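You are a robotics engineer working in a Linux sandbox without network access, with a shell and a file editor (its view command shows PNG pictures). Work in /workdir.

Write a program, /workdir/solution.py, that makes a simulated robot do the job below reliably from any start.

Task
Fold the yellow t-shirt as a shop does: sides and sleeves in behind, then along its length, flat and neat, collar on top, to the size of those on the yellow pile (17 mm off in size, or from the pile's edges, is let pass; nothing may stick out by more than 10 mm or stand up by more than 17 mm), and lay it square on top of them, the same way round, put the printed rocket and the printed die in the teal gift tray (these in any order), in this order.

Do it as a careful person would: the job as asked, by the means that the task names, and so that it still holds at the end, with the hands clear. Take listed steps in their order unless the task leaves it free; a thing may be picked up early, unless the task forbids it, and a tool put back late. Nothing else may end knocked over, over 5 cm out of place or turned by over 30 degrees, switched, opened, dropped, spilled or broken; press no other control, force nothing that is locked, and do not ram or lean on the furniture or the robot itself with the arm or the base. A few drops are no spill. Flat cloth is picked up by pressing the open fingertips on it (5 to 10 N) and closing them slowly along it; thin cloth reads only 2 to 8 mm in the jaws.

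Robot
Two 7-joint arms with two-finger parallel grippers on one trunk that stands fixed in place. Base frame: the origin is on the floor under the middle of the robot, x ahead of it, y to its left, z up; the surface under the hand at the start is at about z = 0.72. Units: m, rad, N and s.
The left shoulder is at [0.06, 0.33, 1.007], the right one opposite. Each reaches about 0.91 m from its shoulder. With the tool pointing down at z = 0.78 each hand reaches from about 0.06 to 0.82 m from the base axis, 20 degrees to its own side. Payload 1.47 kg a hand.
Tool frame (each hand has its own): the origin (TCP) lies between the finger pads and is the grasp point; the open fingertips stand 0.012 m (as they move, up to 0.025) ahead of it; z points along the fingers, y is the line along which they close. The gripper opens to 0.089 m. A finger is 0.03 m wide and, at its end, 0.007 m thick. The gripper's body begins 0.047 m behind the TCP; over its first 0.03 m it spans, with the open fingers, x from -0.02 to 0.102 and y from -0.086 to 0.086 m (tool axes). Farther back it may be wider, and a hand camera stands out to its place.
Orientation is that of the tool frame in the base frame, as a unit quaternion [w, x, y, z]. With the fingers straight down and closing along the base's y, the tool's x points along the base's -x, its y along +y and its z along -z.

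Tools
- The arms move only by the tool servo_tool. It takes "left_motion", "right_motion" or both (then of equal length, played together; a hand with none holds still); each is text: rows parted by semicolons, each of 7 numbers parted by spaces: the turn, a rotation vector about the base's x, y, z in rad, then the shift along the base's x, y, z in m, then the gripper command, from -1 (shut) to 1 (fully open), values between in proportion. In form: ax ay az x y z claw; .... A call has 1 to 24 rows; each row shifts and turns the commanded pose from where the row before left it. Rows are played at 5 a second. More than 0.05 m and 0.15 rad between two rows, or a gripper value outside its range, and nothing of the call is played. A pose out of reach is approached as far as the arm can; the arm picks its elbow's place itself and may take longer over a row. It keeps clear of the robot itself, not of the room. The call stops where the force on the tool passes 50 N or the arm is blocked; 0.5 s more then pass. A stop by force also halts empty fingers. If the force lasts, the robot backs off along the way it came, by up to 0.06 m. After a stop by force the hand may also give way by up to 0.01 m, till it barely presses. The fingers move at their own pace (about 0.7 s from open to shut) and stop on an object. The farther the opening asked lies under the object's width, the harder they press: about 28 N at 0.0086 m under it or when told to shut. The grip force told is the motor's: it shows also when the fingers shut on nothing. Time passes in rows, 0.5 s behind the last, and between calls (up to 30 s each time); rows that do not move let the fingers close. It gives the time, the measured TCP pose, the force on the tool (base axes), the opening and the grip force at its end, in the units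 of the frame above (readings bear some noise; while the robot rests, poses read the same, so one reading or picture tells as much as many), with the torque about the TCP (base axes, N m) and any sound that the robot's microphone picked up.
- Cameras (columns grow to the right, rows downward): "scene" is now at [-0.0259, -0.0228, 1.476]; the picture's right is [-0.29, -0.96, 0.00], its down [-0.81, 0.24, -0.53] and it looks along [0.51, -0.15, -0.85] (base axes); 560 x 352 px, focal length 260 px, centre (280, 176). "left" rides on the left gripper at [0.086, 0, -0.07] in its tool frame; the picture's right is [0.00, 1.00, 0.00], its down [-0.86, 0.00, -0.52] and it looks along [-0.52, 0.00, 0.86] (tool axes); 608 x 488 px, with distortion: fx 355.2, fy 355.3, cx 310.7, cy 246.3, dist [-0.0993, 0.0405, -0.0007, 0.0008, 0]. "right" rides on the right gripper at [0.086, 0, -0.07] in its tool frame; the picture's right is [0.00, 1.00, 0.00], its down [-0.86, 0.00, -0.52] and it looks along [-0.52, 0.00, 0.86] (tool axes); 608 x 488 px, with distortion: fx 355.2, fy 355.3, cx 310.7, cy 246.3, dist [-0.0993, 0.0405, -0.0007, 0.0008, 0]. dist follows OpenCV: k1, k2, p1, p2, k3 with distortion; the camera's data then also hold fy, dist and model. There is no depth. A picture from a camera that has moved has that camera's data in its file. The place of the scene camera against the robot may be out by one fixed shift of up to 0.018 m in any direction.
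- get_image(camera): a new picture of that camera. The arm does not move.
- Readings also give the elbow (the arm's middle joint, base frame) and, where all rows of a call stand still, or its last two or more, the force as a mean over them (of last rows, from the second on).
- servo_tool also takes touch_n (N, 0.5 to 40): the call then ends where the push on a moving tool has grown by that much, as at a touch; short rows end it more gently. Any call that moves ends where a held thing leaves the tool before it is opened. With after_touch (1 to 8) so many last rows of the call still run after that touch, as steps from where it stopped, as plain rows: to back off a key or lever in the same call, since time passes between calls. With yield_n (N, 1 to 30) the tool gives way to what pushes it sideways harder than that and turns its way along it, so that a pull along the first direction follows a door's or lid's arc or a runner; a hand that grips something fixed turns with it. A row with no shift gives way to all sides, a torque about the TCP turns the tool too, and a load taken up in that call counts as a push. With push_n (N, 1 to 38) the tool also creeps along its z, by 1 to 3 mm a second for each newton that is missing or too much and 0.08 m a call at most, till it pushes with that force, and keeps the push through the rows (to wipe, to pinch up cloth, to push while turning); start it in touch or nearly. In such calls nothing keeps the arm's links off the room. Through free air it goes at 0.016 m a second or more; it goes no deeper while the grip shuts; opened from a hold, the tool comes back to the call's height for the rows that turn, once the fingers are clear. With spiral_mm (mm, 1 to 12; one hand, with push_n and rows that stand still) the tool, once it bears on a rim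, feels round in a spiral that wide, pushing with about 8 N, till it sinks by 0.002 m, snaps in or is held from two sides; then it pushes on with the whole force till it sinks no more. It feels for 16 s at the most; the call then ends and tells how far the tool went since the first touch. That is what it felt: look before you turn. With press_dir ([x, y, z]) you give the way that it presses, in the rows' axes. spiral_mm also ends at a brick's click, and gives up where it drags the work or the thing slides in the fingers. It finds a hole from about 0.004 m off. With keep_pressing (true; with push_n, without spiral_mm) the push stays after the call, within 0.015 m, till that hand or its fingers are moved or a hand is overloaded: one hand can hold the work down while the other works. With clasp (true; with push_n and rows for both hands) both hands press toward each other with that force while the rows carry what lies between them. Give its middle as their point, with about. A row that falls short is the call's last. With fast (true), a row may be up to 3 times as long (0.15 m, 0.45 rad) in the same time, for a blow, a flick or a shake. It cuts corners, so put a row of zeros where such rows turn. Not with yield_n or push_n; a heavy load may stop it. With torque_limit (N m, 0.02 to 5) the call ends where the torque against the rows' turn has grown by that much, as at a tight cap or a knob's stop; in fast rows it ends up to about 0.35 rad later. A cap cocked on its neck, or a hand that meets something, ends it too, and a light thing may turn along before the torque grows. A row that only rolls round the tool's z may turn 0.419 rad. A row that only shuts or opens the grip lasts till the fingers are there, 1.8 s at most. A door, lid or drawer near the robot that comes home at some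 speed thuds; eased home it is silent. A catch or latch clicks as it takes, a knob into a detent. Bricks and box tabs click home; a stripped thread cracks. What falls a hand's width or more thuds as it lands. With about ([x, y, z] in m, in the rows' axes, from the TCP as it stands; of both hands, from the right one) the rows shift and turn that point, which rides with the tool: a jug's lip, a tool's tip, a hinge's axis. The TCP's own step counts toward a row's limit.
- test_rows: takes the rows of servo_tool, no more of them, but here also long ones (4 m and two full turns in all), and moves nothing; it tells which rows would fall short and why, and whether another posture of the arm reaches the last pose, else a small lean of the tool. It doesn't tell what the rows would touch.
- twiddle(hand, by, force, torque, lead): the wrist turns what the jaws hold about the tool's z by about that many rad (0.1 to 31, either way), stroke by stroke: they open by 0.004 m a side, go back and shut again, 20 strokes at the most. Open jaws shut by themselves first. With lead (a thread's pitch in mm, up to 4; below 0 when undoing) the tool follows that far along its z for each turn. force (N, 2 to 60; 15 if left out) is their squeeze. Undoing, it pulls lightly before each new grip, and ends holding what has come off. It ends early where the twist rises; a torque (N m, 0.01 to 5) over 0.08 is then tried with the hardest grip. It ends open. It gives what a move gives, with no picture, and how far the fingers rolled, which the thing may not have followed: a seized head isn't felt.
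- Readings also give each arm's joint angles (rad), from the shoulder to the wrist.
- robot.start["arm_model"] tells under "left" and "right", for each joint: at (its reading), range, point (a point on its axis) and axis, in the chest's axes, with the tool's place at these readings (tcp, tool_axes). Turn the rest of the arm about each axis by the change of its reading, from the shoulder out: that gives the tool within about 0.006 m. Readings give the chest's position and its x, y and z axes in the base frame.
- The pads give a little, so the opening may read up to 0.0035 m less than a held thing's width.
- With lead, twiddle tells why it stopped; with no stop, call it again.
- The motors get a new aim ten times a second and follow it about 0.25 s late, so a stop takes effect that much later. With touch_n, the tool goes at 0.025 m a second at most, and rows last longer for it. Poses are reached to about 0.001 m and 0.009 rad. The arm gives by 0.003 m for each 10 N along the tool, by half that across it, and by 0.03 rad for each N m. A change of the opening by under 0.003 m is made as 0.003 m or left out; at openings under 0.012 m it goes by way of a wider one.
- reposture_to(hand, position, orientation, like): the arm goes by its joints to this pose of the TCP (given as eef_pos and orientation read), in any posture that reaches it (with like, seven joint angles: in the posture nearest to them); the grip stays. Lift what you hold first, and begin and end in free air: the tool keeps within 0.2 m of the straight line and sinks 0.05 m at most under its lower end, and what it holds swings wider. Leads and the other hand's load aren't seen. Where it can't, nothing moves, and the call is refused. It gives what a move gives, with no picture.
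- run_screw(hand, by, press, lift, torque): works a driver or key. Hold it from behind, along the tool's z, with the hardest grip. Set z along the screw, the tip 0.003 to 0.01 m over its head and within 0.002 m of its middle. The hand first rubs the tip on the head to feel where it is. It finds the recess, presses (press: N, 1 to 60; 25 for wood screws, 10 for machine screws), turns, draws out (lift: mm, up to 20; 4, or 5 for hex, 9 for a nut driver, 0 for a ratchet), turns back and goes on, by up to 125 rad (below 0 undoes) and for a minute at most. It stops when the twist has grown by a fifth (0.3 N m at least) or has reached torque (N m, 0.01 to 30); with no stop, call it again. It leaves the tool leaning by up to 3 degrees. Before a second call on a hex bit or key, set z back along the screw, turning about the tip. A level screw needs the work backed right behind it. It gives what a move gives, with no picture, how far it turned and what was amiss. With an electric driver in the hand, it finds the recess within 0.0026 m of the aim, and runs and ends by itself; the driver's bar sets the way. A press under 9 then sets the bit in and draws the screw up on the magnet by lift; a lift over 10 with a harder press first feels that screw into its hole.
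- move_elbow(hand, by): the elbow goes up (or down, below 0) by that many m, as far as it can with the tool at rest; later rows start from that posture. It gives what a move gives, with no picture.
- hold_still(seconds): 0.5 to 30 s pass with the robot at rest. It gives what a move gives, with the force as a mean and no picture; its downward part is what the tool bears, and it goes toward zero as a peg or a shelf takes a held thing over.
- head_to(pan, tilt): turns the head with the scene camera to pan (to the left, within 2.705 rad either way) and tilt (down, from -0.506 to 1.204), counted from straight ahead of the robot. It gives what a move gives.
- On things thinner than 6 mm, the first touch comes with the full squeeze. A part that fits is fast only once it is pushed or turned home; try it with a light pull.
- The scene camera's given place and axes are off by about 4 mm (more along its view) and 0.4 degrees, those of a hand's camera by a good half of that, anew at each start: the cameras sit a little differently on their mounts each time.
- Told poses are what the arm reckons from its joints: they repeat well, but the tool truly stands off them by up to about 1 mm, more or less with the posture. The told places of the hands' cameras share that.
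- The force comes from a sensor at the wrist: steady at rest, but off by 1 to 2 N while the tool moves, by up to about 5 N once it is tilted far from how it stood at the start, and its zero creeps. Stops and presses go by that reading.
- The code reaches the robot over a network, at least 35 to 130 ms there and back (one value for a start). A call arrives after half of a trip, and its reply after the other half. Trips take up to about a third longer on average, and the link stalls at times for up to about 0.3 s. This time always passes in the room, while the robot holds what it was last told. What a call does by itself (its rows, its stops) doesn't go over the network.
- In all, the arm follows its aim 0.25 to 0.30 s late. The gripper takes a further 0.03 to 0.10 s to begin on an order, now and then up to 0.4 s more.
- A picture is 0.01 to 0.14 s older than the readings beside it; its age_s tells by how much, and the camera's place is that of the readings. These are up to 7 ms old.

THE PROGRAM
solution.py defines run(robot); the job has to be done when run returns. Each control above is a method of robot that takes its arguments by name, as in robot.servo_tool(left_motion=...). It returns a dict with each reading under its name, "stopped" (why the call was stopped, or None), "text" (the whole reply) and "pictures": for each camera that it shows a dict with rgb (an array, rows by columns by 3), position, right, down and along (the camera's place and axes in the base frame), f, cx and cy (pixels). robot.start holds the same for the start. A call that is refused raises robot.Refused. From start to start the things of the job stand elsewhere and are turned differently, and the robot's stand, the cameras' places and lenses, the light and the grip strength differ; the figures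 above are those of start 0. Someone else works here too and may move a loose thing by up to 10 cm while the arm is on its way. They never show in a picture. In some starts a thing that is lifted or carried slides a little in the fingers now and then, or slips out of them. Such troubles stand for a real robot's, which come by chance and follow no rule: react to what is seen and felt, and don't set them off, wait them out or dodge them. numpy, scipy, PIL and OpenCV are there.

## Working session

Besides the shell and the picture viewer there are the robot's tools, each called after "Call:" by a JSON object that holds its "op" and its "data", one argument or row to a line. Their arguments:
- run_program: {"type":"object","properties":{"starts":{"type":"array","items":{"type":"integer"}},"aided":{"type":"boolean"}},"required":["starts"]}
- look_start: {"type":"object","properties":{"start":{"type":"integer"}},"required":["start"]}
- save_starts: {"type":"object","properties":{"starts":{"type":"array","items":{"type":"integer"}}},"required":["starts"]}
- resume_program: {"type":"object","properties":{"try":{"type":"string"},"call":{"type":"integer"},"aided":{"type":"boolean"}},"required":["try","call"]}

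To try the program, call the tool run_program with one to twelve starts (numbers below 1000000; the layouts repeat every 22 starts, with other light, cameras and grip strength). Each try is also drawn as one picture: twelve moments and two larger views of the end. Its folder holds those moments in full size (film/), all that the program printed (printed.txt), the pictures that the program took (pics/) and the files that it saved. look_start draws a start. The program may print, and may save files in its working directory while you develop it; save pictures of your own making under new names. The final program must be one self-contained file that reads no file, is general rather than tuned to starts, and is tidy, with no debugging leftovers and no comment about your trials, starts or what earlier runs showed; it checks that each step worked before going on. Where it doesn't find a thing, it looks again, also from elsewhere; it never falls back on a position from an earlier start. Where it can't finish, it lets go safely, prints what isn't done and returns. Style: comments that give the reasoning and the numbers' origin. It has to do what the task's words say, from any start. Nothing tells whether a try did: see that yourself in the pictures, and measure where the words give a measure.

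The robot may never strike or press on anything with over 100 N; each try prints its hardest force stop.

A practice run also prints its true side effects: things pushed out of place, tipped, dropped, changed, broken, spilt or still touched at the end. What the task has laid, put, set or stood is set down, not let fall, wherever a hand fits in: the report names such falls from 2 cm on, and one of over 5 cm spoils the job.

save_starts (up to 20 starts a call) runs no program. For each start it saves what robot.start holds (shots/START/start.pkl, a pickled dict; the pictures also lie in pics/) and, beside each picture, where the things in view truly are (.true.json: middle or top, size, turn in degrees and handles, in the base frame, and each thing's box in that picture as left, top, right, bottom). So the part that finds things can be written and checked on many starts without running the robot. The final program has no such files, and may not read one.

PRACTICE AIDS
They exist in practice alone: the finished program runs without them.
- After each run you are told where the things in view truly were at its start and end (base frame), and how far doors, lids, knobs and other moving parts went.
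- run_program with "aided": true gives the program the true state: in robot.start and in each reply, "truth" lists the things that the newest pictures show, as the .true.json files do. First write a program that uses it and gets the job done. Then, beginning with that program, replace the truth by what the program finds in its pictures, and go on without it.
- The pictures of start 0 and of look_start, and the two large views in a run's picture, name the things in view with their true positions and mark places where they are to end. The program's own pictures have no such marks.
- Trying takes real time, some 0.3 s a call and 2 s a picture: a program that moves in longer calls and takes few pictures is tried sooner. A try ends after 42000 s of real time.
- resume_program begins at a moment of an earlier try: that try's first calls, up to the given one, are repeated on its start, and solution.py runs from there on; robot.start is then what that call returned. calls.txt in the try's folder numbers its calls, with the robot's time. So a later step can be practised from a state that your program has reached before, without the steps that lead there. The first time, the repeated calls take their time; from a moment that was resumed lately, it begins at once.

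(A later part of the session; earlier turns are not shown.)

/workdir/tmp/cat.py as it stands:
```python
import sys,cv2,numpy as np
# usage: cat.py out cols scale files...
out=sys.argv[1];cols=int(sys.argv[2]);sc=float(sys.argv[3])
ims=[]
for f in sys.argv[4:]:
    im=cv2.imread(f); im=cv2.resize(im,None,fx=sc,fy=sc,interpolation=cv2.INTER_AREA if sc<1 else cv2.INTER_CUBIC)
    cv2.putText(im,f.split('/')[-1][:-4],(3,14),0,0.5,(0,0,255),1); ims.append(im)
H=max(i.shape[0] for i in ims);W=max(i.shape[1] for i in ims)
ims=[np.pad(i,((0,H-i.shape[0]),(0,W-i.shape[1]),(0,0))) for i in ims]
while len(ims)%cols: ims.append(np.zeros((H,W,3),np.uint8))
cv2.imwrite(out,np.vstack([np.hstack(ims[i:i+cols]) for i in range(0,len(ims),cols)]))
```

View /workdir/tmp/o.png

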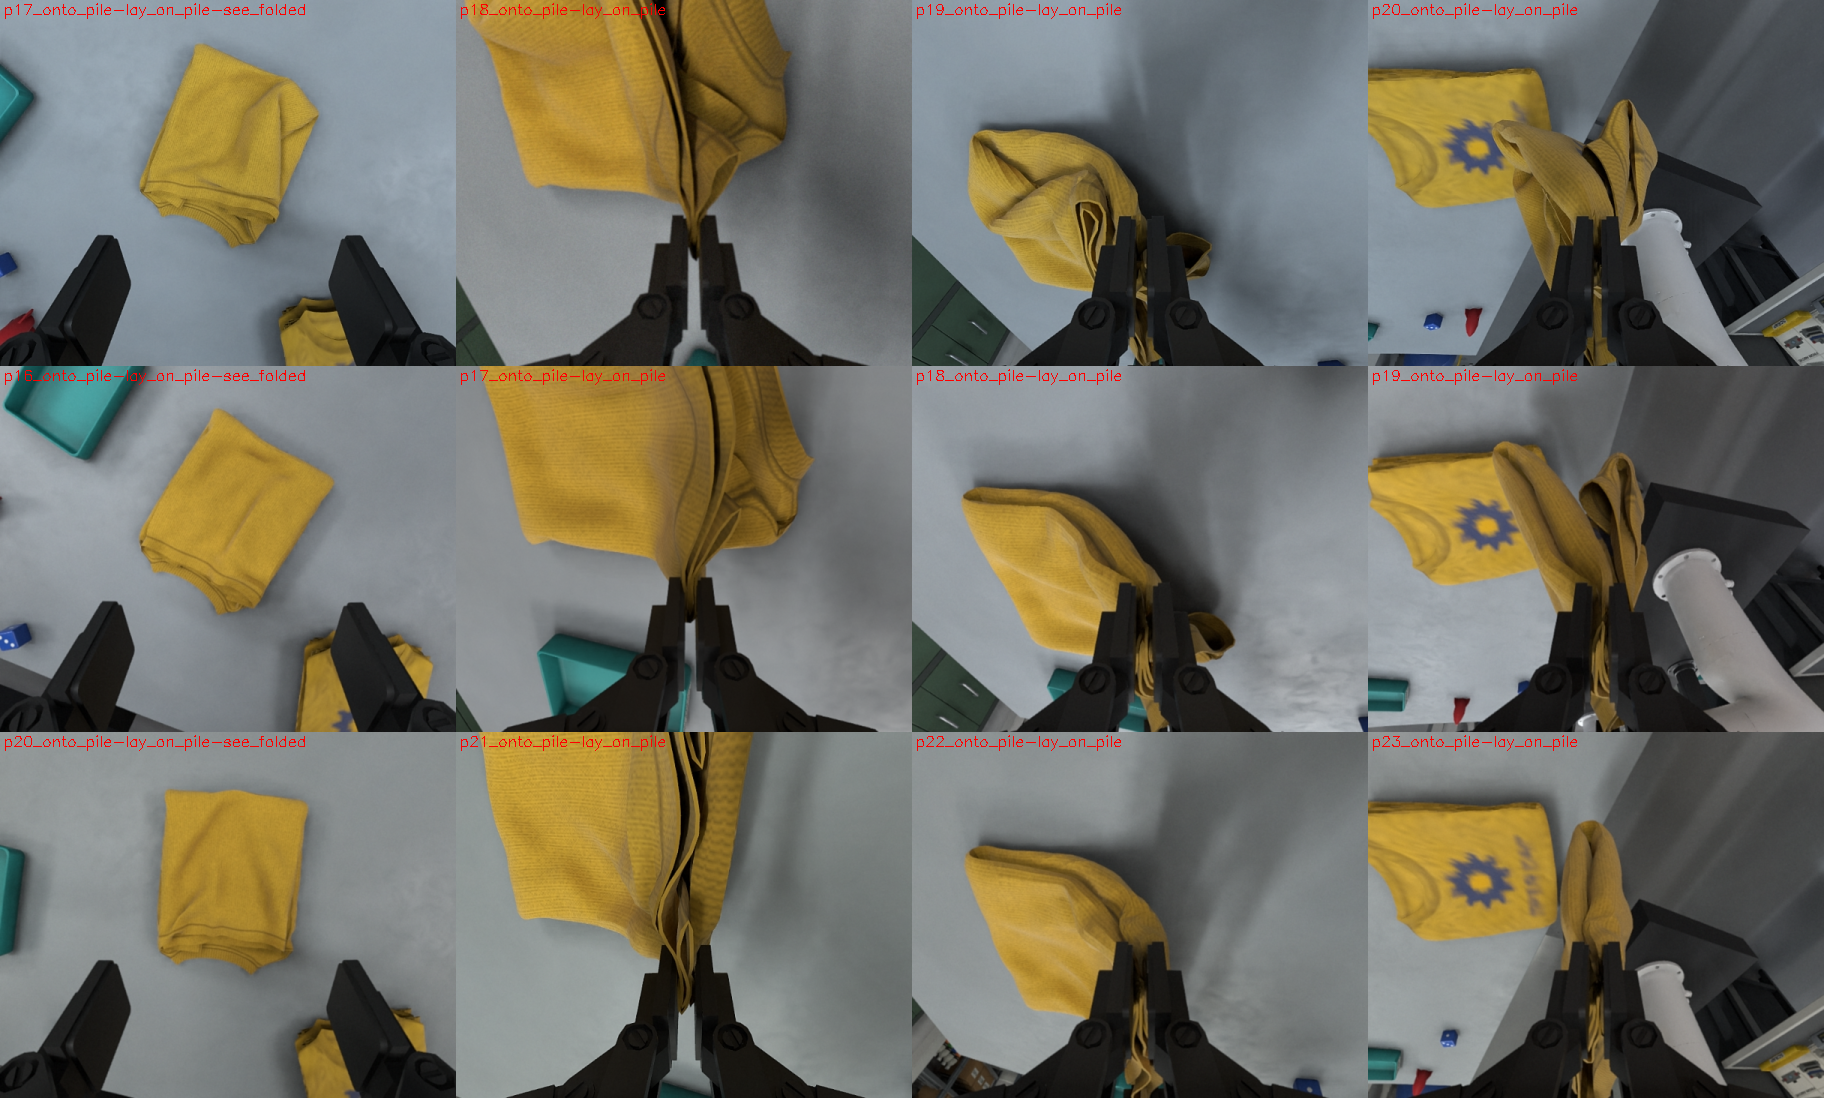

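```bash
cd /workdir && python3 tmp/sumry.py 017 | grep -v along; python3 tmp/cat.py tmp/o.png 6 0.5 $(for s in 75 105 114; do ls runs/018_start$s/p*fold_in_length.png; ls runs/018_start$s/p*see_folded.png | sed -n '1p;$p'; ls runs/018_start$s/p*lay_on_pile.png | tail -1; done) $(for s in 79; do ls runs/018_start$s/p*fold_in_length.png; ls runs/018_start$s/p*see_folded.png | sed -n '1p;$p'; ls runs/018_start$s/p*lay_on_pile.png | tail -1; done)
```

```text
1 F old_line i4.0 o4.7 | ond_side i2.5 o2.5 | n_length i3.1 o3.7 | ng_round o5.9 | open_end i5.6 o2.5 o2.8 o1.9
2 N old_line i3.9 o3.9 | ond_side i2.3 o2.9 | n_length i4.7 o5.2 | ng_round o3.9 | open_end i6.0 o6.5
4 N old_line i4.4 o4.0 | ond_side i2.4 o2.8 | n_length i4.8 o6.4 | ng_round o4.0 | open_end i6.0 o5.2
8 F old_line i3.6 o3.6 | ond_side i2.9 o2.9 | n_length i3.6 o4.0 | ng_round o4.0 | open_end i4.9 i4.3 i7.6 o0.0 o4.9 o4.9
20 N old_line i4.3 o4.1 | ond_side i3.2 o2.7 | n_length i4.1 o6.5 | ng_round o4.3 | open_end i6.5 o5.9
27 F old_line i3.9 o3.9 | ond_side i2.4 o3.3 | n_length i2.7 o3.3 i2.4 i2.4 | ng_round o3.9 | open_end i3.6 i5.1 o2.1 o2.1 o1.5
28 N old_line i4.0 o4.0 | ond_side i2.9 o2.9 | n_length i5.1 o4.7 | ng_round o4.4 | open_end i6.1 o4.4 o5.1
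37 F old_line i3.9 o3.6 | ond_side i2.5 o2.5 | n_length i3.6 o3.1 | ng_round o4.8 | open_end i4.5 i6.4 o3.9 o5.3
38 N old_line i4.0 o3.5 | ond_side i2.7 o2.5 | n_length i4.7 o4.7 | ng_round o4.7 | open_end i4.5 i4.5 i6.5 o5.3
47 N old_line i3.6 o4.0 | ond_side i3.6 o2.9 | n_length i6.1 o3.6 o3.6 o3.6 | ng_round o4.3 | open_end i6.1 o7.2
54 N old_line i3.6 o4.3 | ond_side i3.6 o2.6 | n_length i4.3 o5.6 | ng_round o7.6 | open_end i5.0 o5.9
56 F old_line i4.0 o3.6 | ond_side i2.5 o2.5 | n_length i4.0 o5.0 | ng_round o4.0 | open_end i6.1 o4.0 o6.8
```

View /workdir/tmp/o.png

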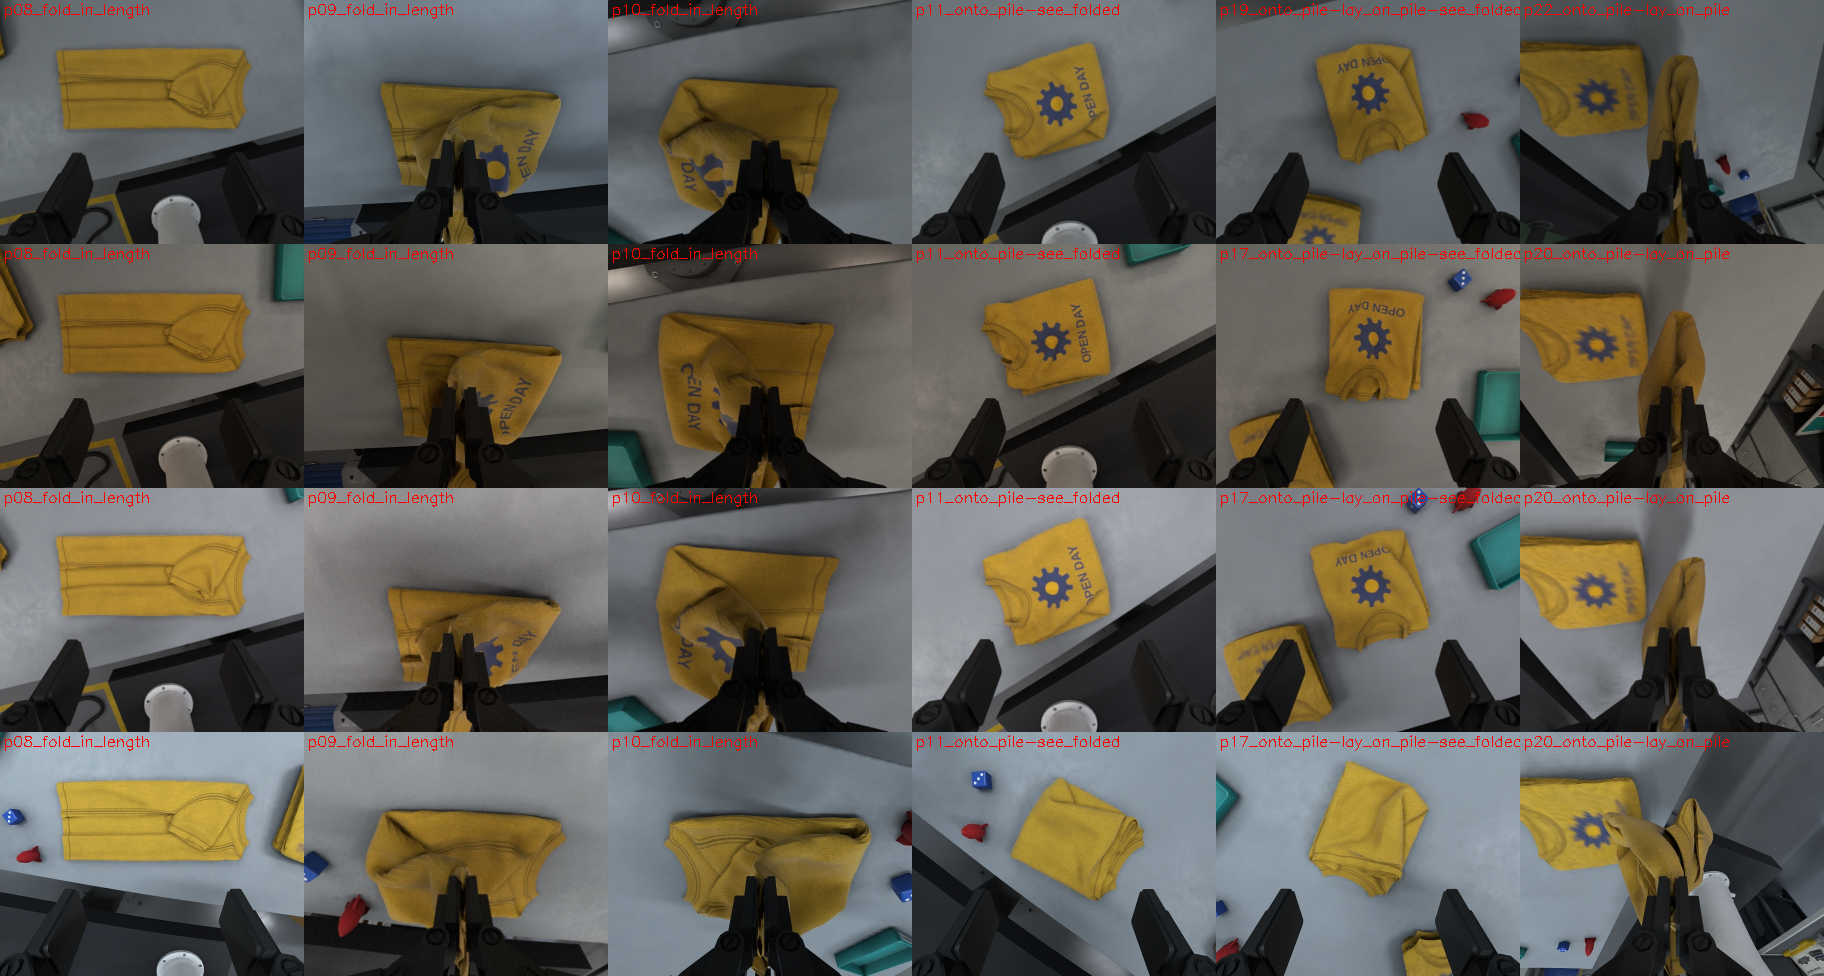

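```bash
cd /workdir && grep -n "^P = \|^P\.update" -A8 tmp/c_steps_r017.py | head -20; sed -n '/^def fold_in_length/,/^# ---/p' tmp/c_steps_r017.py; sed -n '/^class Grip/,/^def let_go/p' tmp/c_steps_r017.py
```

```text
8:P = dict(line_i=0.098, line_o=0.105, d2=0.022, t2=0.1, rel2=0.3, d3=0.028, slack2=0.010, shift2=0.006, d3n=0.045, t3=0.15, t3b=0.2, drag3=0.14, h3=0.17, rel3=0.3, short3=0.028, short3n=0.022,
9-         d4=0.036, t4=0.1, t4b=0.1, rel4=0.3, short4=0.04, sweep4=0.015, in3=0.018, in4=0.017, splay4=0.15, slips=(60, 68, 76, 84), H3=0.19)
10-
11-
12-class Layout:
13-    """Where everything lies, from four pictures by the hands' cameras."""
14-
15-    def __init__(self, rig):
16-        for height, aside in ((0.52, 0.33), (0.56, 0.24), (0.48, 0.42)):
def fold_in_length(rig, middle, along, collar_inner):
    """Turns the inner end over onto the outer one; gives the middle of the result and its way outward."""
    outline = yellow_outline(rig.look(middle + vec(0.01, 0), 0.42, heading=azimuth(left_of(along))), middle, 0.008)
    s = outline @ along
    (near, near_way), (far, far_way) = (fit_side(outline, along, s.min() + 0.05, s.max() - 0.05, side) for side in (0, 1))
    middle, along = (near + far) / 2, unit(azimuth(near_way + far_way))
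    away = left_of(along)
    width = (far - near) @ away
    say('OP3', 'middle', middle, np.degrees(azimuth(along)), 'width', width, 'taper', np.degrees(azimuth(far_way) - azimuth(near_way)), 'len', np.ptp(s))
    sides = span(outline, away, -(s.min() + 0.045))
    lanes = {INNER: sides[1] - P['in3'], OUTER: sides[0] + P['in3']}
    edges = {hand: along * span(outline, along, lane)[0] + away * lane for hand, lane in lanes.items()}
    camera = {INNER: azimuth(away), OUTER: azimuth(-away)}
    # At the shoulders the turned-in flaps end 15 mm short of the edge, so the pinch goes deeper there.
    depth, short = (P['d3n'], P['short3n']) if collar_inner else (P['d3'], P['short3'])
    grips = {hand: edge_grip(hand, edges[hand], along, depth, camera[hand], tilt=(P['t3'], P['t3b']), layers=4,
                             lean=away * SPLAY * (-1 if hand == INNER else 1)) for hand in HANDS}
    hover(rig, grips)
    pinch(rig, grips, 4.5 if collar_inner else 3)
    pair = Pair(rig)
    start, angle = pair.middle, pair.angle

    def station(ahead, height, lean=0.0, splay=SPLAY, base=start):
        return base + along * ahead, height, angle, along * lean, splay

    # Drawing the shirt inward first brings its outer end within the inner hand's reach.
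    carry(rig, pair.paths(station(-0.01, 0.07), station(-0.06, 0.135), station(-P['drag3'], P['h3'], 0, 0.15)), step=0.035)
    goal = start + along * (0.17 if collar_inner else 0.196)
    H = P['H3']
    carry(rig, pair.paths(station(-0.26, H + 0.01, base=goal), station(-0.19, H - 0.012, base=goal),
                          station(-0.11, H - 0.09, base=goal)), step=0.04)
    outline = yellow_outline(rig.picture(INNER), goal - along * 0.04, 0.008)
    other = yellow_outline(rig.picture(OUTER), goal - along * 0.04, 0.008)
    ends = [span(o, along, start @ away + t)[1] for o, t in ((outline, 0.072), (other, -0.072))]
    sides = (span(other, away, -(np.mean(ends) - 0.04))[0], span(outline, away, -(np.mean(ends) - 0.04))[1])
    say('OP3 outer end', ends, 'nominal', goal @ along, 'sides', sides, 'hands', start @ away)
    goal = along * (np.mean(ends) - short) + away * np.mean(sides)
    carry(rig, pair.paths(station(-0.03, 0.05, -P['rel3'] / 2, base=goal), station(0, 0.026, -P['rel3'], base=goal)), step=0.03)
    let_go(rig, {hand: along for hand in HANDS}, depth + 0.007)
    return goal - along * 0.1, along


# ----------------------------------------------------------------------------------- the pile
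class Grip:
    """A pinch: one fingertip stays on the cloth at `anchor`, the other gathers `width` of cloth
    toward it, going the way `toward`. A tilt keeps the gathering finger down on the table."""

    def __init__(self, hand, anchor, toward, width, camera, tilt=(0, 0), layers=2, lean=(0, 0)):
        self.anchor, self.toward, self.width, self.tilt, self.layers = anchor, toward, width, tilt, layers
        self.wider = lambda: Grip(hand, anchor, toward, width + 0.008, camera, tilt, layers, lean)
        q = self.closed_by(0)
        q[3:6] += yaw_for(hand, q[:2], camera), *lean
        # Leaning along the fingertips' edge keeps both of them on the cloth. It starts 3 mm clear.
        self.pose = within_reach(hand, q, left_of(toward))
        self.pose[2] += 0.003 + 0.015 * abs(self.pose[4:6] @ left_of(toward))

    def closed_by(self, part):
        """Resting on whichever finger meets something first; a finger's end is 7 mm thick."""
        tilt = self.tilt[0] + (self.tilt[1] - self.tilt[0]) * min(1.0, 1.4 * part)
        width = self.width * (1 - part)
        gap = width / np.cos(tilt)
        height = max(self.layers * LAYER - gap / 2 * np.sin(tilt), (gap / 2 + 0.007) * np.sin(tilt))
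        return pose(self.anchor - self.toward * width / 2, height, 0, self.toward * tilt, gap)

    def closing(self, q):
        """The rows that shut the hand from q. The last two give the fingers time to come home."""
        return [shifted(q + self.closed_by(part) - self.closed_by(0), gap=self.closed_by(part)[6] * (part < 0.9))
                for part in (0.18, 0.36, 0.54, 0.72, 0.9, 0.93, 0.96)]


def edge_grip(hand, edge, inward, depth, camera, **more):
    """A grip on an edge: the gathering finger starts on the table, 12 mm off it, and takes all layers."""
    return Grip(hand, edge + inward * depth, inward, depth + 0.012, camera, **more)


def come_beside(rig, grips):
    rig.travel({hand: shifted(grip.pose, (0, 0.1 * np.sign(SHOULDER[hand][1])), height=0.14)
                for hand, grip in grips.items()})


def hover(rig, grips):
    """Brings the hands over their grips; each comes in from its own side."""
    come_beside(rig, grips)
    rig.move({hand: [within_reach(hand, shifted(grip.pose, height=0.11)), shifted(grip.pose, up=0.05)]
              for hand, grip in grips.items()})
    rig.aim_at_measured(*grips)


def pinch(rig, grips, layers=1):
    """Presses with 7 N, closes slowly and lifts a little. A hand whose opening tells of fewer layers
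    than asked lays them back and tries again, up to three times; the last time any cloth will do."""
    for least in (layers * LAYER, layers * LAYER, LAYER):
        rig.move({hand: grip.pose for hand, grip in grips.items()}, step=0.03)
        # The hands go no deeper while they shut, so the press has to be there first.
        for _ in range(5):
            rig.move({hand: shifted(rig.aim[hand], up=-0.0005) for hand in grips}, rows=3, push_n=7)
            if all(rig.read(hand, 'contact_force')[2] > 4 for hand in grips):
                break
        rig.move({hand: grip.closing(rig.aim[hand]) for hand, grip in grips.items()}, push_n=7)
        rig.move({hand: shifted(rig.aim[hand], up=0.025) for hand in grips}, step=0.015)
        grips = {hand: grip.wider() for hand, grip in grips.items() if not rig.holds(hand, least)}
        if not grips:
            return
        rig.move({hand: shifted(rig.aim[hand], -0.008 * grip.toward, up=-0.012) for hand, grip in grips.items()}, step=0.015)
        let_go(rig, {hand: -grip.toward for hand, grip in grips.items()}, rise=False)
        rig.move({hand: shifted(grip.pose, up=0.05) for hand, grip in grips.items()}, rows=2)
    lay_back(rig)
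    raise Missed('a pinch took no cloth')


def lay_back(rig):
    """Lets go of whatever cloth is held just over the table."""
    holding = [hand for hand in HANDS if rig.aim[hand][6] < LAYER]
    if holding:
        rig.move({hand: shifted(rig.aim[hand], height=0.015) for hand in holding}, step=0.02)
        rig.move({hand: shifted(rig.aim[hand], gap=0.025) for hand in holding}, rows=3)
    rig.rise(*HANDS)


class Missed(Trouble):
    """The cloth wasn't taken and lies as it did: the step can be tried again."""


def let_go(rig, ways, stroke=0.035, rise=True):
```

```bash
cd /workdir && grep -A2 -E "fold_in_length" runs/018_start114/log.txt | grep -v "^--" | cut -c1-150 | sed 's/ T=.*//' | sed 's/fold_in_length/op3/' | head -120; python3 tmp/cat.py tmp/o.png 6 0.5 $(for s in 2 4 20 28 38 47 54; do ls runs/017_start$s/p*fold_in_length.png | tail -2; ls runs/017_start$s/p*see_package.png | sed -n '1p'; done)  $(for s in 124 131 89; do ls runs/018_start$s/p*fold_in_length.png | tail -2; ls runs/018_start$s/p*see_folded.png | sed -n '1p'; done)
```

```text
 77.1 2422 op3.look.travel n=14
      i [ 0.457  0.331  0.218  3.138 -0.002 -0.002] F=[0.3, 0.1, 0.0] o=0.0248 q=0.1 -0.2 -0.1 2.3 -0.0 1.1 0.0
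      o [ 0.341 -0.292  0.302 -2.877  0.336  0.097] F=[0.3, 0.4, -0.3] o=0.0888 q=-0.4 -1.1 0.3 2.7 0.4 1.3 -0.5
PIC p08_op3 ('yellow t', [0.381, 0.27, 0.727], None, 0.745)
 83.1 2439 op3.take_corners.travel n=24
      i [ 0.412  0.047  0.146  3.389  0.021 -0.088] F=[0.2, 0.4, -0.1] o=0.0544 q=0.4 -0.0 0.3 2.3 0.1 0.8 0.8
      o [ 0.233 -0.23   0.152  0.024 -0.052 -0.149] F=[0.2, 0.1, -0.5] o=0.0596 q=0.6 -0.8 0.1 2.9 -0.1 1.2 -2.5
 84.1 2442 op3.take_corners.travel n=2
      i [ 0.408  0.023  0.14   3.413  0.027 -0.097] F=[0.0, 0.5, 0.0] o=0.0544 q=0.4 0.0 0.3 2.3 0.1 0.7 0.9
      o [ 0.224 -0.225  0.139  0.268 -0.092 -0.172] F=[0.3, 0.4, -0.2] o=0.0596 q=0.6 -0.8 0.0 2.9 -0.1 1.2 -2.7
 85.1 2445 op3.take_corners.hover.travel n=2
      i [ 0.407  0.025  0.14   3.415  0.028 -0.099] F=[0.2, 0.4, -0.2] o=0.0544 q=0.4 0.0 0.3 2.3 0.1 0.7 0.9
 86.7 2449 op3.take_corners.hover n=5
      i [ 0.406 -0.076  0.053  3.403  0.026 -0.093] F=[-0.1, 0.5, -0.1] o=0.0544 q=0.6 0.4 0.3 2.1 -0.1 0.6 1.2
 87.6 2462 op3.take_corners.pinch n=2
      i [ 0.407 -0.075  0.005  3.403  0.026 -0.093] F=[0.1, 0.7, 0.2] o=0.0544 q=0.6 0.5 0.2 2.1 -0.2 0.5 1.2
 88.8 2503 op3.take_corners.pinch n=3
      i [ 0.408 -0.076  0.001  3.405  0.026 -0.091] F=[-0.5, -1.3, 7.6] o=0.0548 q=0.6 0.5 0.2 2.1 -0.2 0.5 1.2
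 90.8 2613 op3.take_corners.pinch n=7
      i [ 0.415 -0.102  0.004  3.411  0.032 -0.105] F=[-0.3, -1.4, 6.5] o=0.0052 q=0.6 0.6 0.2 2.0 -0.2 0.5 1.2
 91.7 2663 op3.take_corners.pinch n=2
      i [ 0.413 -0.101  0.024  3.413  0.028 -0.099] F=[0.3, 0.5, -0.3] o=0.0052 q=0.6 0.5 0.3 2.0 -0.2 0.6 1.2
 92.7 2722 op3.take_corners n=2
      i [ 0.414 -0.102  0.021  3.409 -0.216 -0.153] F=[0.3, 1.2, -0.4] o=0.0052 q=0.4 0.6 0.4 1.8 0.0 0.8 1.0
 93.7 2788 op3.take_corners.hover.travel n=2
      o [ 0.263 -0.213  0.14   0.271  0.007 -0.108] F=[0.1, 0.3, -0.8] o=0.0596 q=0.6 -0.7 -0.0 2.9 -0.1 1.0 -2.7
 95.2 2900 op3.take_corners.hover n=5
      o [ 0.263 -0.113  0.054  0.267  0.027 -0.097] F=[-0.1, 0.5, -0.6] o=0.0596 q=0.7 -0.2 0.2 2.8 -0.1 0.6 -2.5
 96.2 2979 op3.take_corners.pinch n=2
      o [ 0.263 -0.113  0.003  0.267  0.027 -0.097] F=[0.4, 0.3, -0.4] o=0.0596 q=0.7 0.0 0.2 2.8 -0.2 0.4 -2.3
 97.9 3111 op3.take_corners.pinch n=3
      o [ 0.263 -0.112 -0.001  0.275  0.026 -0.083] F=[-4.4, -0.9, 10.1] o=0.0588 q=0.7 0.0 0.2 2.8 -0.2 0.4 -2.4
 99.9 3252 op3.take_corners.pinch n=7
      o [ 0.271 -0.14   0.004  0.267  0.029 -0.095] F=[-0.5, -1.6, 5.9] o=0.0041 q=0.6 -0.0 0.1 2.9 -0.2 0.4 -2.4
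101.3 3342 op3.take_corners.pinch n=2
      o [ 0.27  -0.142  0.027  0.265  0.029 -0.093] F=[0.2, 0.2, -0.7] o=0.0037 q=0.6 -0.1 0.1 2.9 -0.2 0.5 -2.5
102.1 3387 op3.take_corners.pinch n=1
      o [ 0.268 -0.134  0.015  0.267  0.029 -0.095] F=[0.2, 0.3, -0.5] o=0.0037 q=0.6 -0.1 0.1 2.9 -0.2 0.4 -2.4
103.7 3467 op3.take_corners.pinch.let_go n=5
      o [ 0.259 -0.1    0.034  0.265  0.029 -0.095] F=[0.3, 0.2, -0.6] o=0.0248 q=0.7 -0.1 0.2 2.8 -0.1 0.5 -2.4
104.8 3521 op3.take_corners.pinch n=2
      o [ 0.262 -0.116  0.052  0.267  0.021 -0.098] F=[0.0, 0.2, -0.4] o=0.0692 q=0.7 -0.2 0.2 2.8 -0.1 0.6 -2.5
105.8 3569 op3.take_corners.pinch n=2
      o [ 0.262 -0.115  0.002  0.267  0.02  -0.1  ] F=[0.1, 0.1, -0.6] o=0.0692 q=0.7 0.0 0.2 2.8 -0.2 0.4 -2.4
106.9 3635 op3.take_corners.pinch n=3
      o [ 0.262 -0.114 -0.002  0.275  0.022 -0.088] F=[-3.5, -0.9, 7.2] o=0.0703 q=0.7 0.0 0.2 2.8 -0.2 0.4 -2.4
108.9 3747 op3.take_corners.pinch n=7
      o [ 0.272 -0.146  0.004  0.271  0.033 -0.094] F=[0.6, -0.8, 6.4] o=0.0037 q=0.6 -0.0 0.1 2.9 -0.3 0.4 -2.4
109.9 3804 op3.take_corners.pinch n=2
      o [ 0.27  -0.148  0.027  0.271  0.031 -0.097] F=[0.0, 0.3, -0.5] o=0.0037 q=0.6 -0.2 0.1 2.9 -0.2 0.5 -2.5
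110.8 3854 op3.take_corners.pinch n=1
      o [ 0.268 -0.14   0.015  0.271  0.023 -0.094] F=[0.1, 0.1, -0.3] o=0.0037 q=0.6 -0.1 0.1 2.9 -0.2 0.4 -2.5
112.5 3934 op3.take_corners.pinch.let_go n=5
      o [ 0.258 -0.107  0.034  0.271  0.025 -0.095] F=[0.0, 0.2, -0.6] o=0.0252 q=0.7 -0.1 0.2 2.8 -0.1 0.5 -2.4
113.5 3983 op3.take_corners.pinch n=2
      o [ 0.262 -0.116  0.049  0.265  0.013 -0.099] F=[0.1, 0.4, -0.4] o=0.0807 q=0.7 -0.2 0.2 2.8 -0.1 0.6 -2.5
114.4 4036 op3.take_corners.pinch n=2
      o [ 0.262 -0.116 -0.001  0.265  0.013 -0.099] F=[0.0, 0.1, -0.5] o=0.0807 q=0.7 0.0 0.2 2.8 -0.2 0.4 -2.4
115.6 4101 op3.take_corners.pinch n=3
      o [ 0.261 -0.115 -0.006  0.271  0.018 -0.088] F=[-3.2, -0.8, 6.2] o=0.0821 q=0.7 0.1 0.2 2.8 -0.2 0.3 -2.4
117.7 4236 op3.take_corners.pinch n=7
      o [ 0.273 -0.152  0.005  0.263  0.019 -0.098] F=[-0.1, 0.7, 7.2] o=0.0041 q=0.6 -0.0 0.1 2.9 -0.2 0.4 -2.5
118.6 4301 op3.take_corners.pinch n=2
      o [ 0.272 -0.154  0.027  0.263  0.019 -0.098] F=[0.2, 0.1, -0.6] o=0.0041 q=0.6 -0.2 0.1 2.9 -0.1 0.5 -2.5
120.8 4419 op3.carry n=8
      i [ 0.38   0.023  0.17   3.262 -0.153 -0.017] F=[0.4, 0.6, 0.2] o=0.0052 q=0.4 0.1 0.4 2.1 0.1 1.1 0.8
      o [ 0.231 -0.007  0.171  0.112  0.147  0.03 ] F=[0.2, 0.2, -0.6] o=0.0037 q=0.8 -0.4 0.3 2.6 0.0 0.8 -2.1
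123.5 4551 op3.carry n=7
      i [ 0.433 -0.17   0.1    3.258 -0.102 -0.006] F=[0.1, 0.4, -0.2] o=0.0052 q=0.6 0.7 0.4 1.4 -0.2 1.1 1.1
      o [ 0.285 -0.2    0.101  0.114 -0.01  -0.043] F=[0.2, 0.3, -0.5] o=0.0037 q=0.6 -0.5 -0.1 2.9 -0.1 0.8 -2.6
PIC p09_op3 ('yellow t', [0.342, 0.164, 0.752], None, 0.858)
PIC p10_op3 ('yellow t', [0.342, 0.164, 0.752], None, 0.858)
126.4 4688 op3.carry n=5
      i [ 0.418 -0.233  0.027  3.256 -0.09   0.127] F=[0.0, 0.0, 0.8] o=0.0052 q=0.9 1.2 0.3 0.8 -0.2 1.4 1.2
      o [ 0.269 -0.265  0.027  0.112 -0.285  0.208] F=[0.3, -0.1, -0.4] o=0.0041 q=1.1 -0.4 -1.2 2.9 -0.2 0.7 -3.0
129.0 4776 op3.let_go n=6
      i [ 0.431 -0.283  0.045  3.258  0.005 -0.022] F=[0.3, 0.2, 0.2] o=0.0248 q=0.9 1.1 0.3 0.8 -0.3 1.2 1.2
      o [ 0.283 -0.314  0.047  0.112 -0.285  0.208] F=[0.1, 0.2, -0.5] o=0.0252 q=1.1 -0.6 -1.3 2.8 -0.5 0.9 -2.9
130.2 4781 op3.let_go.rise n=2
      i [ 0.431 -0.283  0.13   3.258  0.029 -0.056] F=[0.4, 0.2, 0.6] o=0.0248 q=0.9 1.0 0.3 0.8 -0.2 1.3 1.2
      o [ 0.282 -0.314  0.13   0.114 -0.286  0.207] F=[-0.1, 0.3, -0.6] o=0.0252 q=0.9 -0.9 -1.0 2.7 -0.5 1.3 -2.8
```

View /workdir/tmp/o.png

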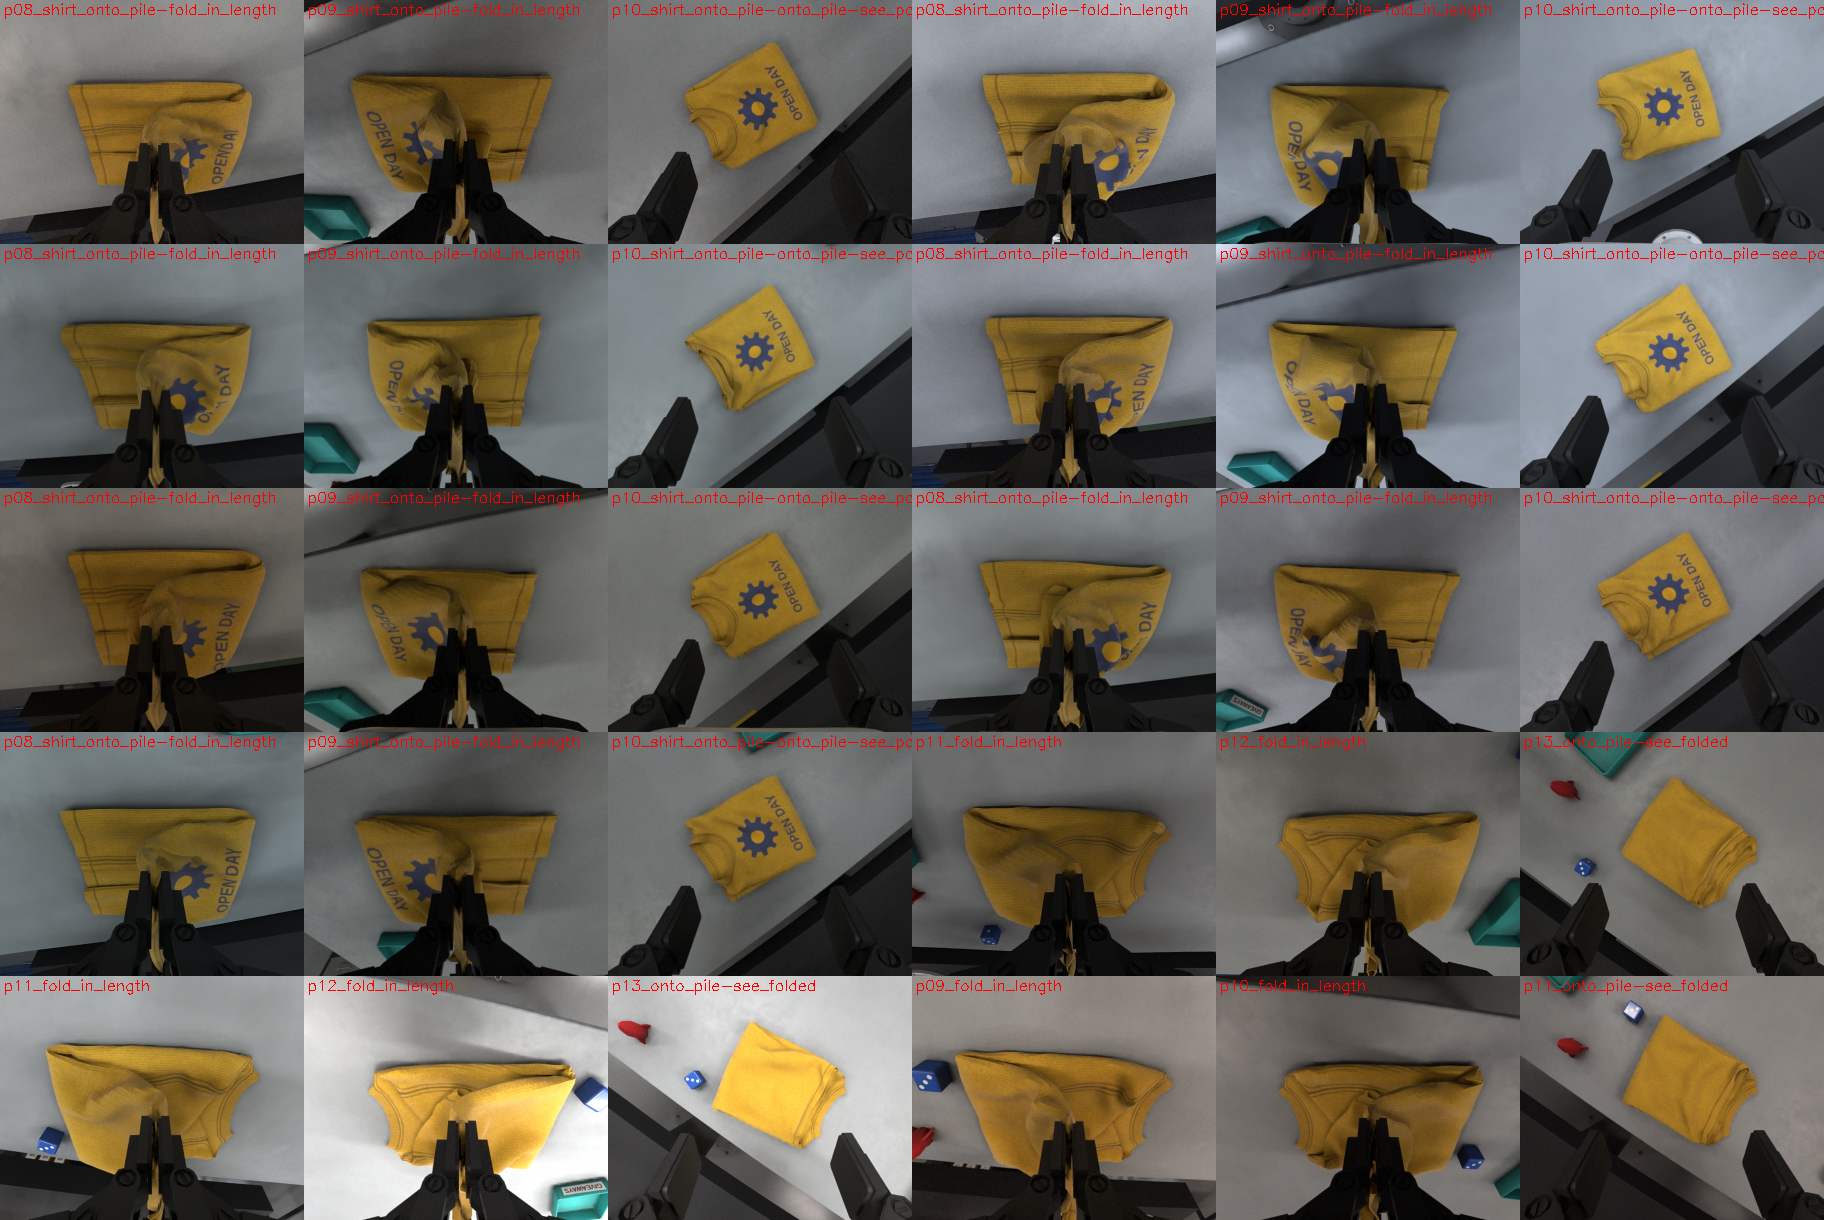

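```bash
cd /workdir && grep -A2 -E "fold_in_length" runs/018_start79/log.txt | grep -v "^--" | cut -c1-150 | sed 's/ T=.*//' | sed 's/fold_in_length/op3/' | sed -n 8,80p | paste -sd' ' | sed -E 's/ +([0-9]+\.[0-9] +[0-9]+ op3)/\n\1/g' | sed 's/ q=[-0-9. ]*/ /g; s/  */ /g'; cat tmp/ov.py | head -30
```

```text
 o [ 0.293 -0.115 0.153 -0.086 0.042 -0.094] F=[0.0, 0.2, 0.0] o=0.0419 
81.3 2364 op3.take_corners.travel n=2 i [ 0.469 0.124 0.14 3.298 0.014 -0.103] F=[-0.5, -0.2, 0.0] o=0.0429 o [ 0.285 -0.106 0.14 0.156 0.018 -0.099] F=[-0.1, 0.2, -0.2] o=0.0387 
82.3 2367 op3.take_corners.hover.travel n=2 i [ 0.468 0.124 0.14 3.298 0.017 -0.095] F=[-0.3, 0.1, 0.0] o=0.0429 
84.1 2371 op3.take_corners.hover n=5 i [ 0.467 0.024 0.054 3.3 0.012 -0.101] F=[-0.3, 0.1, 0.2] o=0.0429 
85.1 2384 op3.take_corners.pinch n=2 i [ 0.467 0.024 0.005 3.3 0.018 -0.097] F=[-0.4, 0.1, 0.3] o=0.0429 
86.3 2420 op3.take_corners.pinch n=3 i [ 0.468 0.024 0.002 3.298 0.017 -0.093] F=[-3.3, 1.9, 8.6] o=0.0435 
88.2 2505 op3.take_corners.pinch n=7 i [ 0.473 0.003 0.004 3.298 0.022 -0.103] F=[-1.9, 1.5, 7.3] o=0.004 
89.2 2557 op3.take_corners.pinch n=2 i [ 0.47 0.004 0.025 3.3 0.02 -0.099] F=[-0.5, -0.1, -0.1] o=0.004 
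90.4 2608 op3.take_corners n=2 i [ 0.471 0.004 0.021 3.301 -0.225 -0.133] F=[0.4, 0.1, 0.1] o=0.004 
91.5 2662 op3.take_corners.hover.travel n=2 o [ 0.325 -0.101 0.14 0.156 0.018 -0.099] F=[0.1, 0.4, 0.0] o=0.0387 
93.1 2740 op3.take_corners.hover n=5 o [ 0.325 0. 0.055 0.162 0.015 -0.105] F=[0.1, 0.2, 0.4] o=0.0387 
94.1 2788 op3.take_corners.pinch n=2 o [ 0.325 -0.001 0.005 0.156 0.016 -0.099] F=[0.0, 0.6, 0.4] o=0.0387 
95.3 2846 op3.take_corners.pinch n=3 o [ 0.324 -0.001 0.002 0.158 0.016 -0.095] F=[-3.0, -0.7, 9.2] o=0.04 
97.3 2982 op3.take_corners.pinch n=7 o [ 0.328 -0.018 0.004 0.154 0.015 -0.093] F=[-0.7, 2.1, 5.9] o=0.004 
98.4 3050 op3.take_corners.pinch n=2 o [ 0.327 -0.021 0.026 0.154 0.015 -0.093] F=[0.1, 0.6, -0.3] o=0.004 
100.6 3170 op3.carry n=8 i [ 0.448 0.144 0.169 3.324 -0.153 -0.022] F=[0.7, 0.0, -0.5] o=0.004 o [0.305 0.116 0.17 0.185 0.151 0.022] F=[0.5, 0.5, 0.5] o=0.004 
103.3 3324 op3.carry n=7 i [ 0.483 -0.068 0.101 3.324 -0.105 -0.014] F=[0.3, 0.0, 0.0] o=0.004 o [ 0.339 -0.095 0.1 0.182 0.099 0.013] F=[0.2, 0.5, 0.1] o=0.004 PIC p09_op3 ('yellow t', [0.41, -0.061, 0.745], None, 0.844) PIC p10_op3 ('yellow t', [0.41, -0.061, 0.745], None, 0.844)
106.3 3509 op3.carry n=5 i [ 0.495 -0.141 0.026 3.323 -0.099 0.227] F=[0.7, 0.3, 0.1] o=0.0035 o [ 0.352 -0.169 0.026 0.182 0.053 0.305] F=[1.3, 0.7, 0.7] o=0.004 
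108.7 3601 op3.let_go n=5 i [ 0.502 -0.176 0.046 3.328 -0.019 0.135] F=[0.7, 0.0, 0.2] o=0.0248 o [ 0.357 -0.204 0.046 0.18 0.051 0.309] F=[0.8, 0.1, 1.0] o=0.0243 
110.0 3605 op3.let_go.rise n=2 i [ 0.501 -0.176 0.131 3.328 -0.001 0.12 ] F=[0.5, 0.0, -0.4] o=0.0248 o [ 0.358 -0.204 0.13 0.18 0.051 0.309] F=[1.2, 0.4, 1.2] o=0.0243 
"""ov.py out run start[,start..] key[,key..] size : metric crops centred on the truth shirt centre (or camera), rows = starts"""
import sys,glob,json,cv2,numpy as np,os
exec(open('/workdir/src/a_rig.py').read()+open('/workdir/src/b_vision.py').read())
out,run,starts,keys=sys.argv[1:5]; half=float(sys.argv[5]) if len(sys.argv)>5 else 0.17; px=int(sys.argv[6]) if len(sys.argv)>6 else 340
cols=int(sys.argv[7]) if len(sys.argv)>7 else len(keys.split(','))
tiles=[]
for s in starts.split(','):
    for key in keys.split(','):
        k,_,i=key.partition(':'); fs=sorted(f for f in glob.glob(f'/workdir/runs/{run}_start{s}/p*.json') if k in f)
        try: f=fs[int(i or 0)]
        except IndexError: tiles.append(np.zeros((px,px,3),np.uint8)); continue
        d=json.load(open(f)); m=vec(1,d['mirror'],1)
        shot={a:(np.array(v)*m if a in('position','right','down','along') else v) for a,v in d.items()}
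        img=cv2.imread(f[:-5]+'.png'); t=[t for t in d['truth'] or [] if t['name']=='yellow t-shirt']
        c=(np.array(t[0]['centre'])*m) if t else np.array([*shot['position'][:2],0.75])
        if 'see_pile' in f and c[2]<0.745: c=np.array([*shot['position'][:2],0.755])
        u=np.linspace(half,-half,px); g=np.stack([c[0]+u[:,None]+0*u[None],c[1]+u[None]+0*u[:,None]],-1)
        im=cv2.remap(img,to_pixels(shot,g,c[2]-0.72),None,cv2.INTER_LINEAR)
        im=np.clip(im*(150/max(np.percentile(im,70),1)),0,255).astype(np.uint8)
        cv2.putText(im,f"{s} {os.path.basename(f)[:3]} {k} z{t[0]['top_z'] if t else ''}",(3,13),0,0.45,(0,0,255),1)
        tiles.append(im)
while len(tiles)%cols: tiles.append(np.zeros((px,px,3),np.uint8))
cv2.imwrite(out,np.vstack([np.hstack(tiles[i:i+cols]) for i in range(0,len(tiles),cols)]))
```

```bash
cd /workdir && python3 tmp/ov.py tmp/o.png 018 73,79,71,88,107,89,121,124,131,75,105,114 fold_in_length:0,see_folded:0 0.24 330 6
```

```text
(no output)
```

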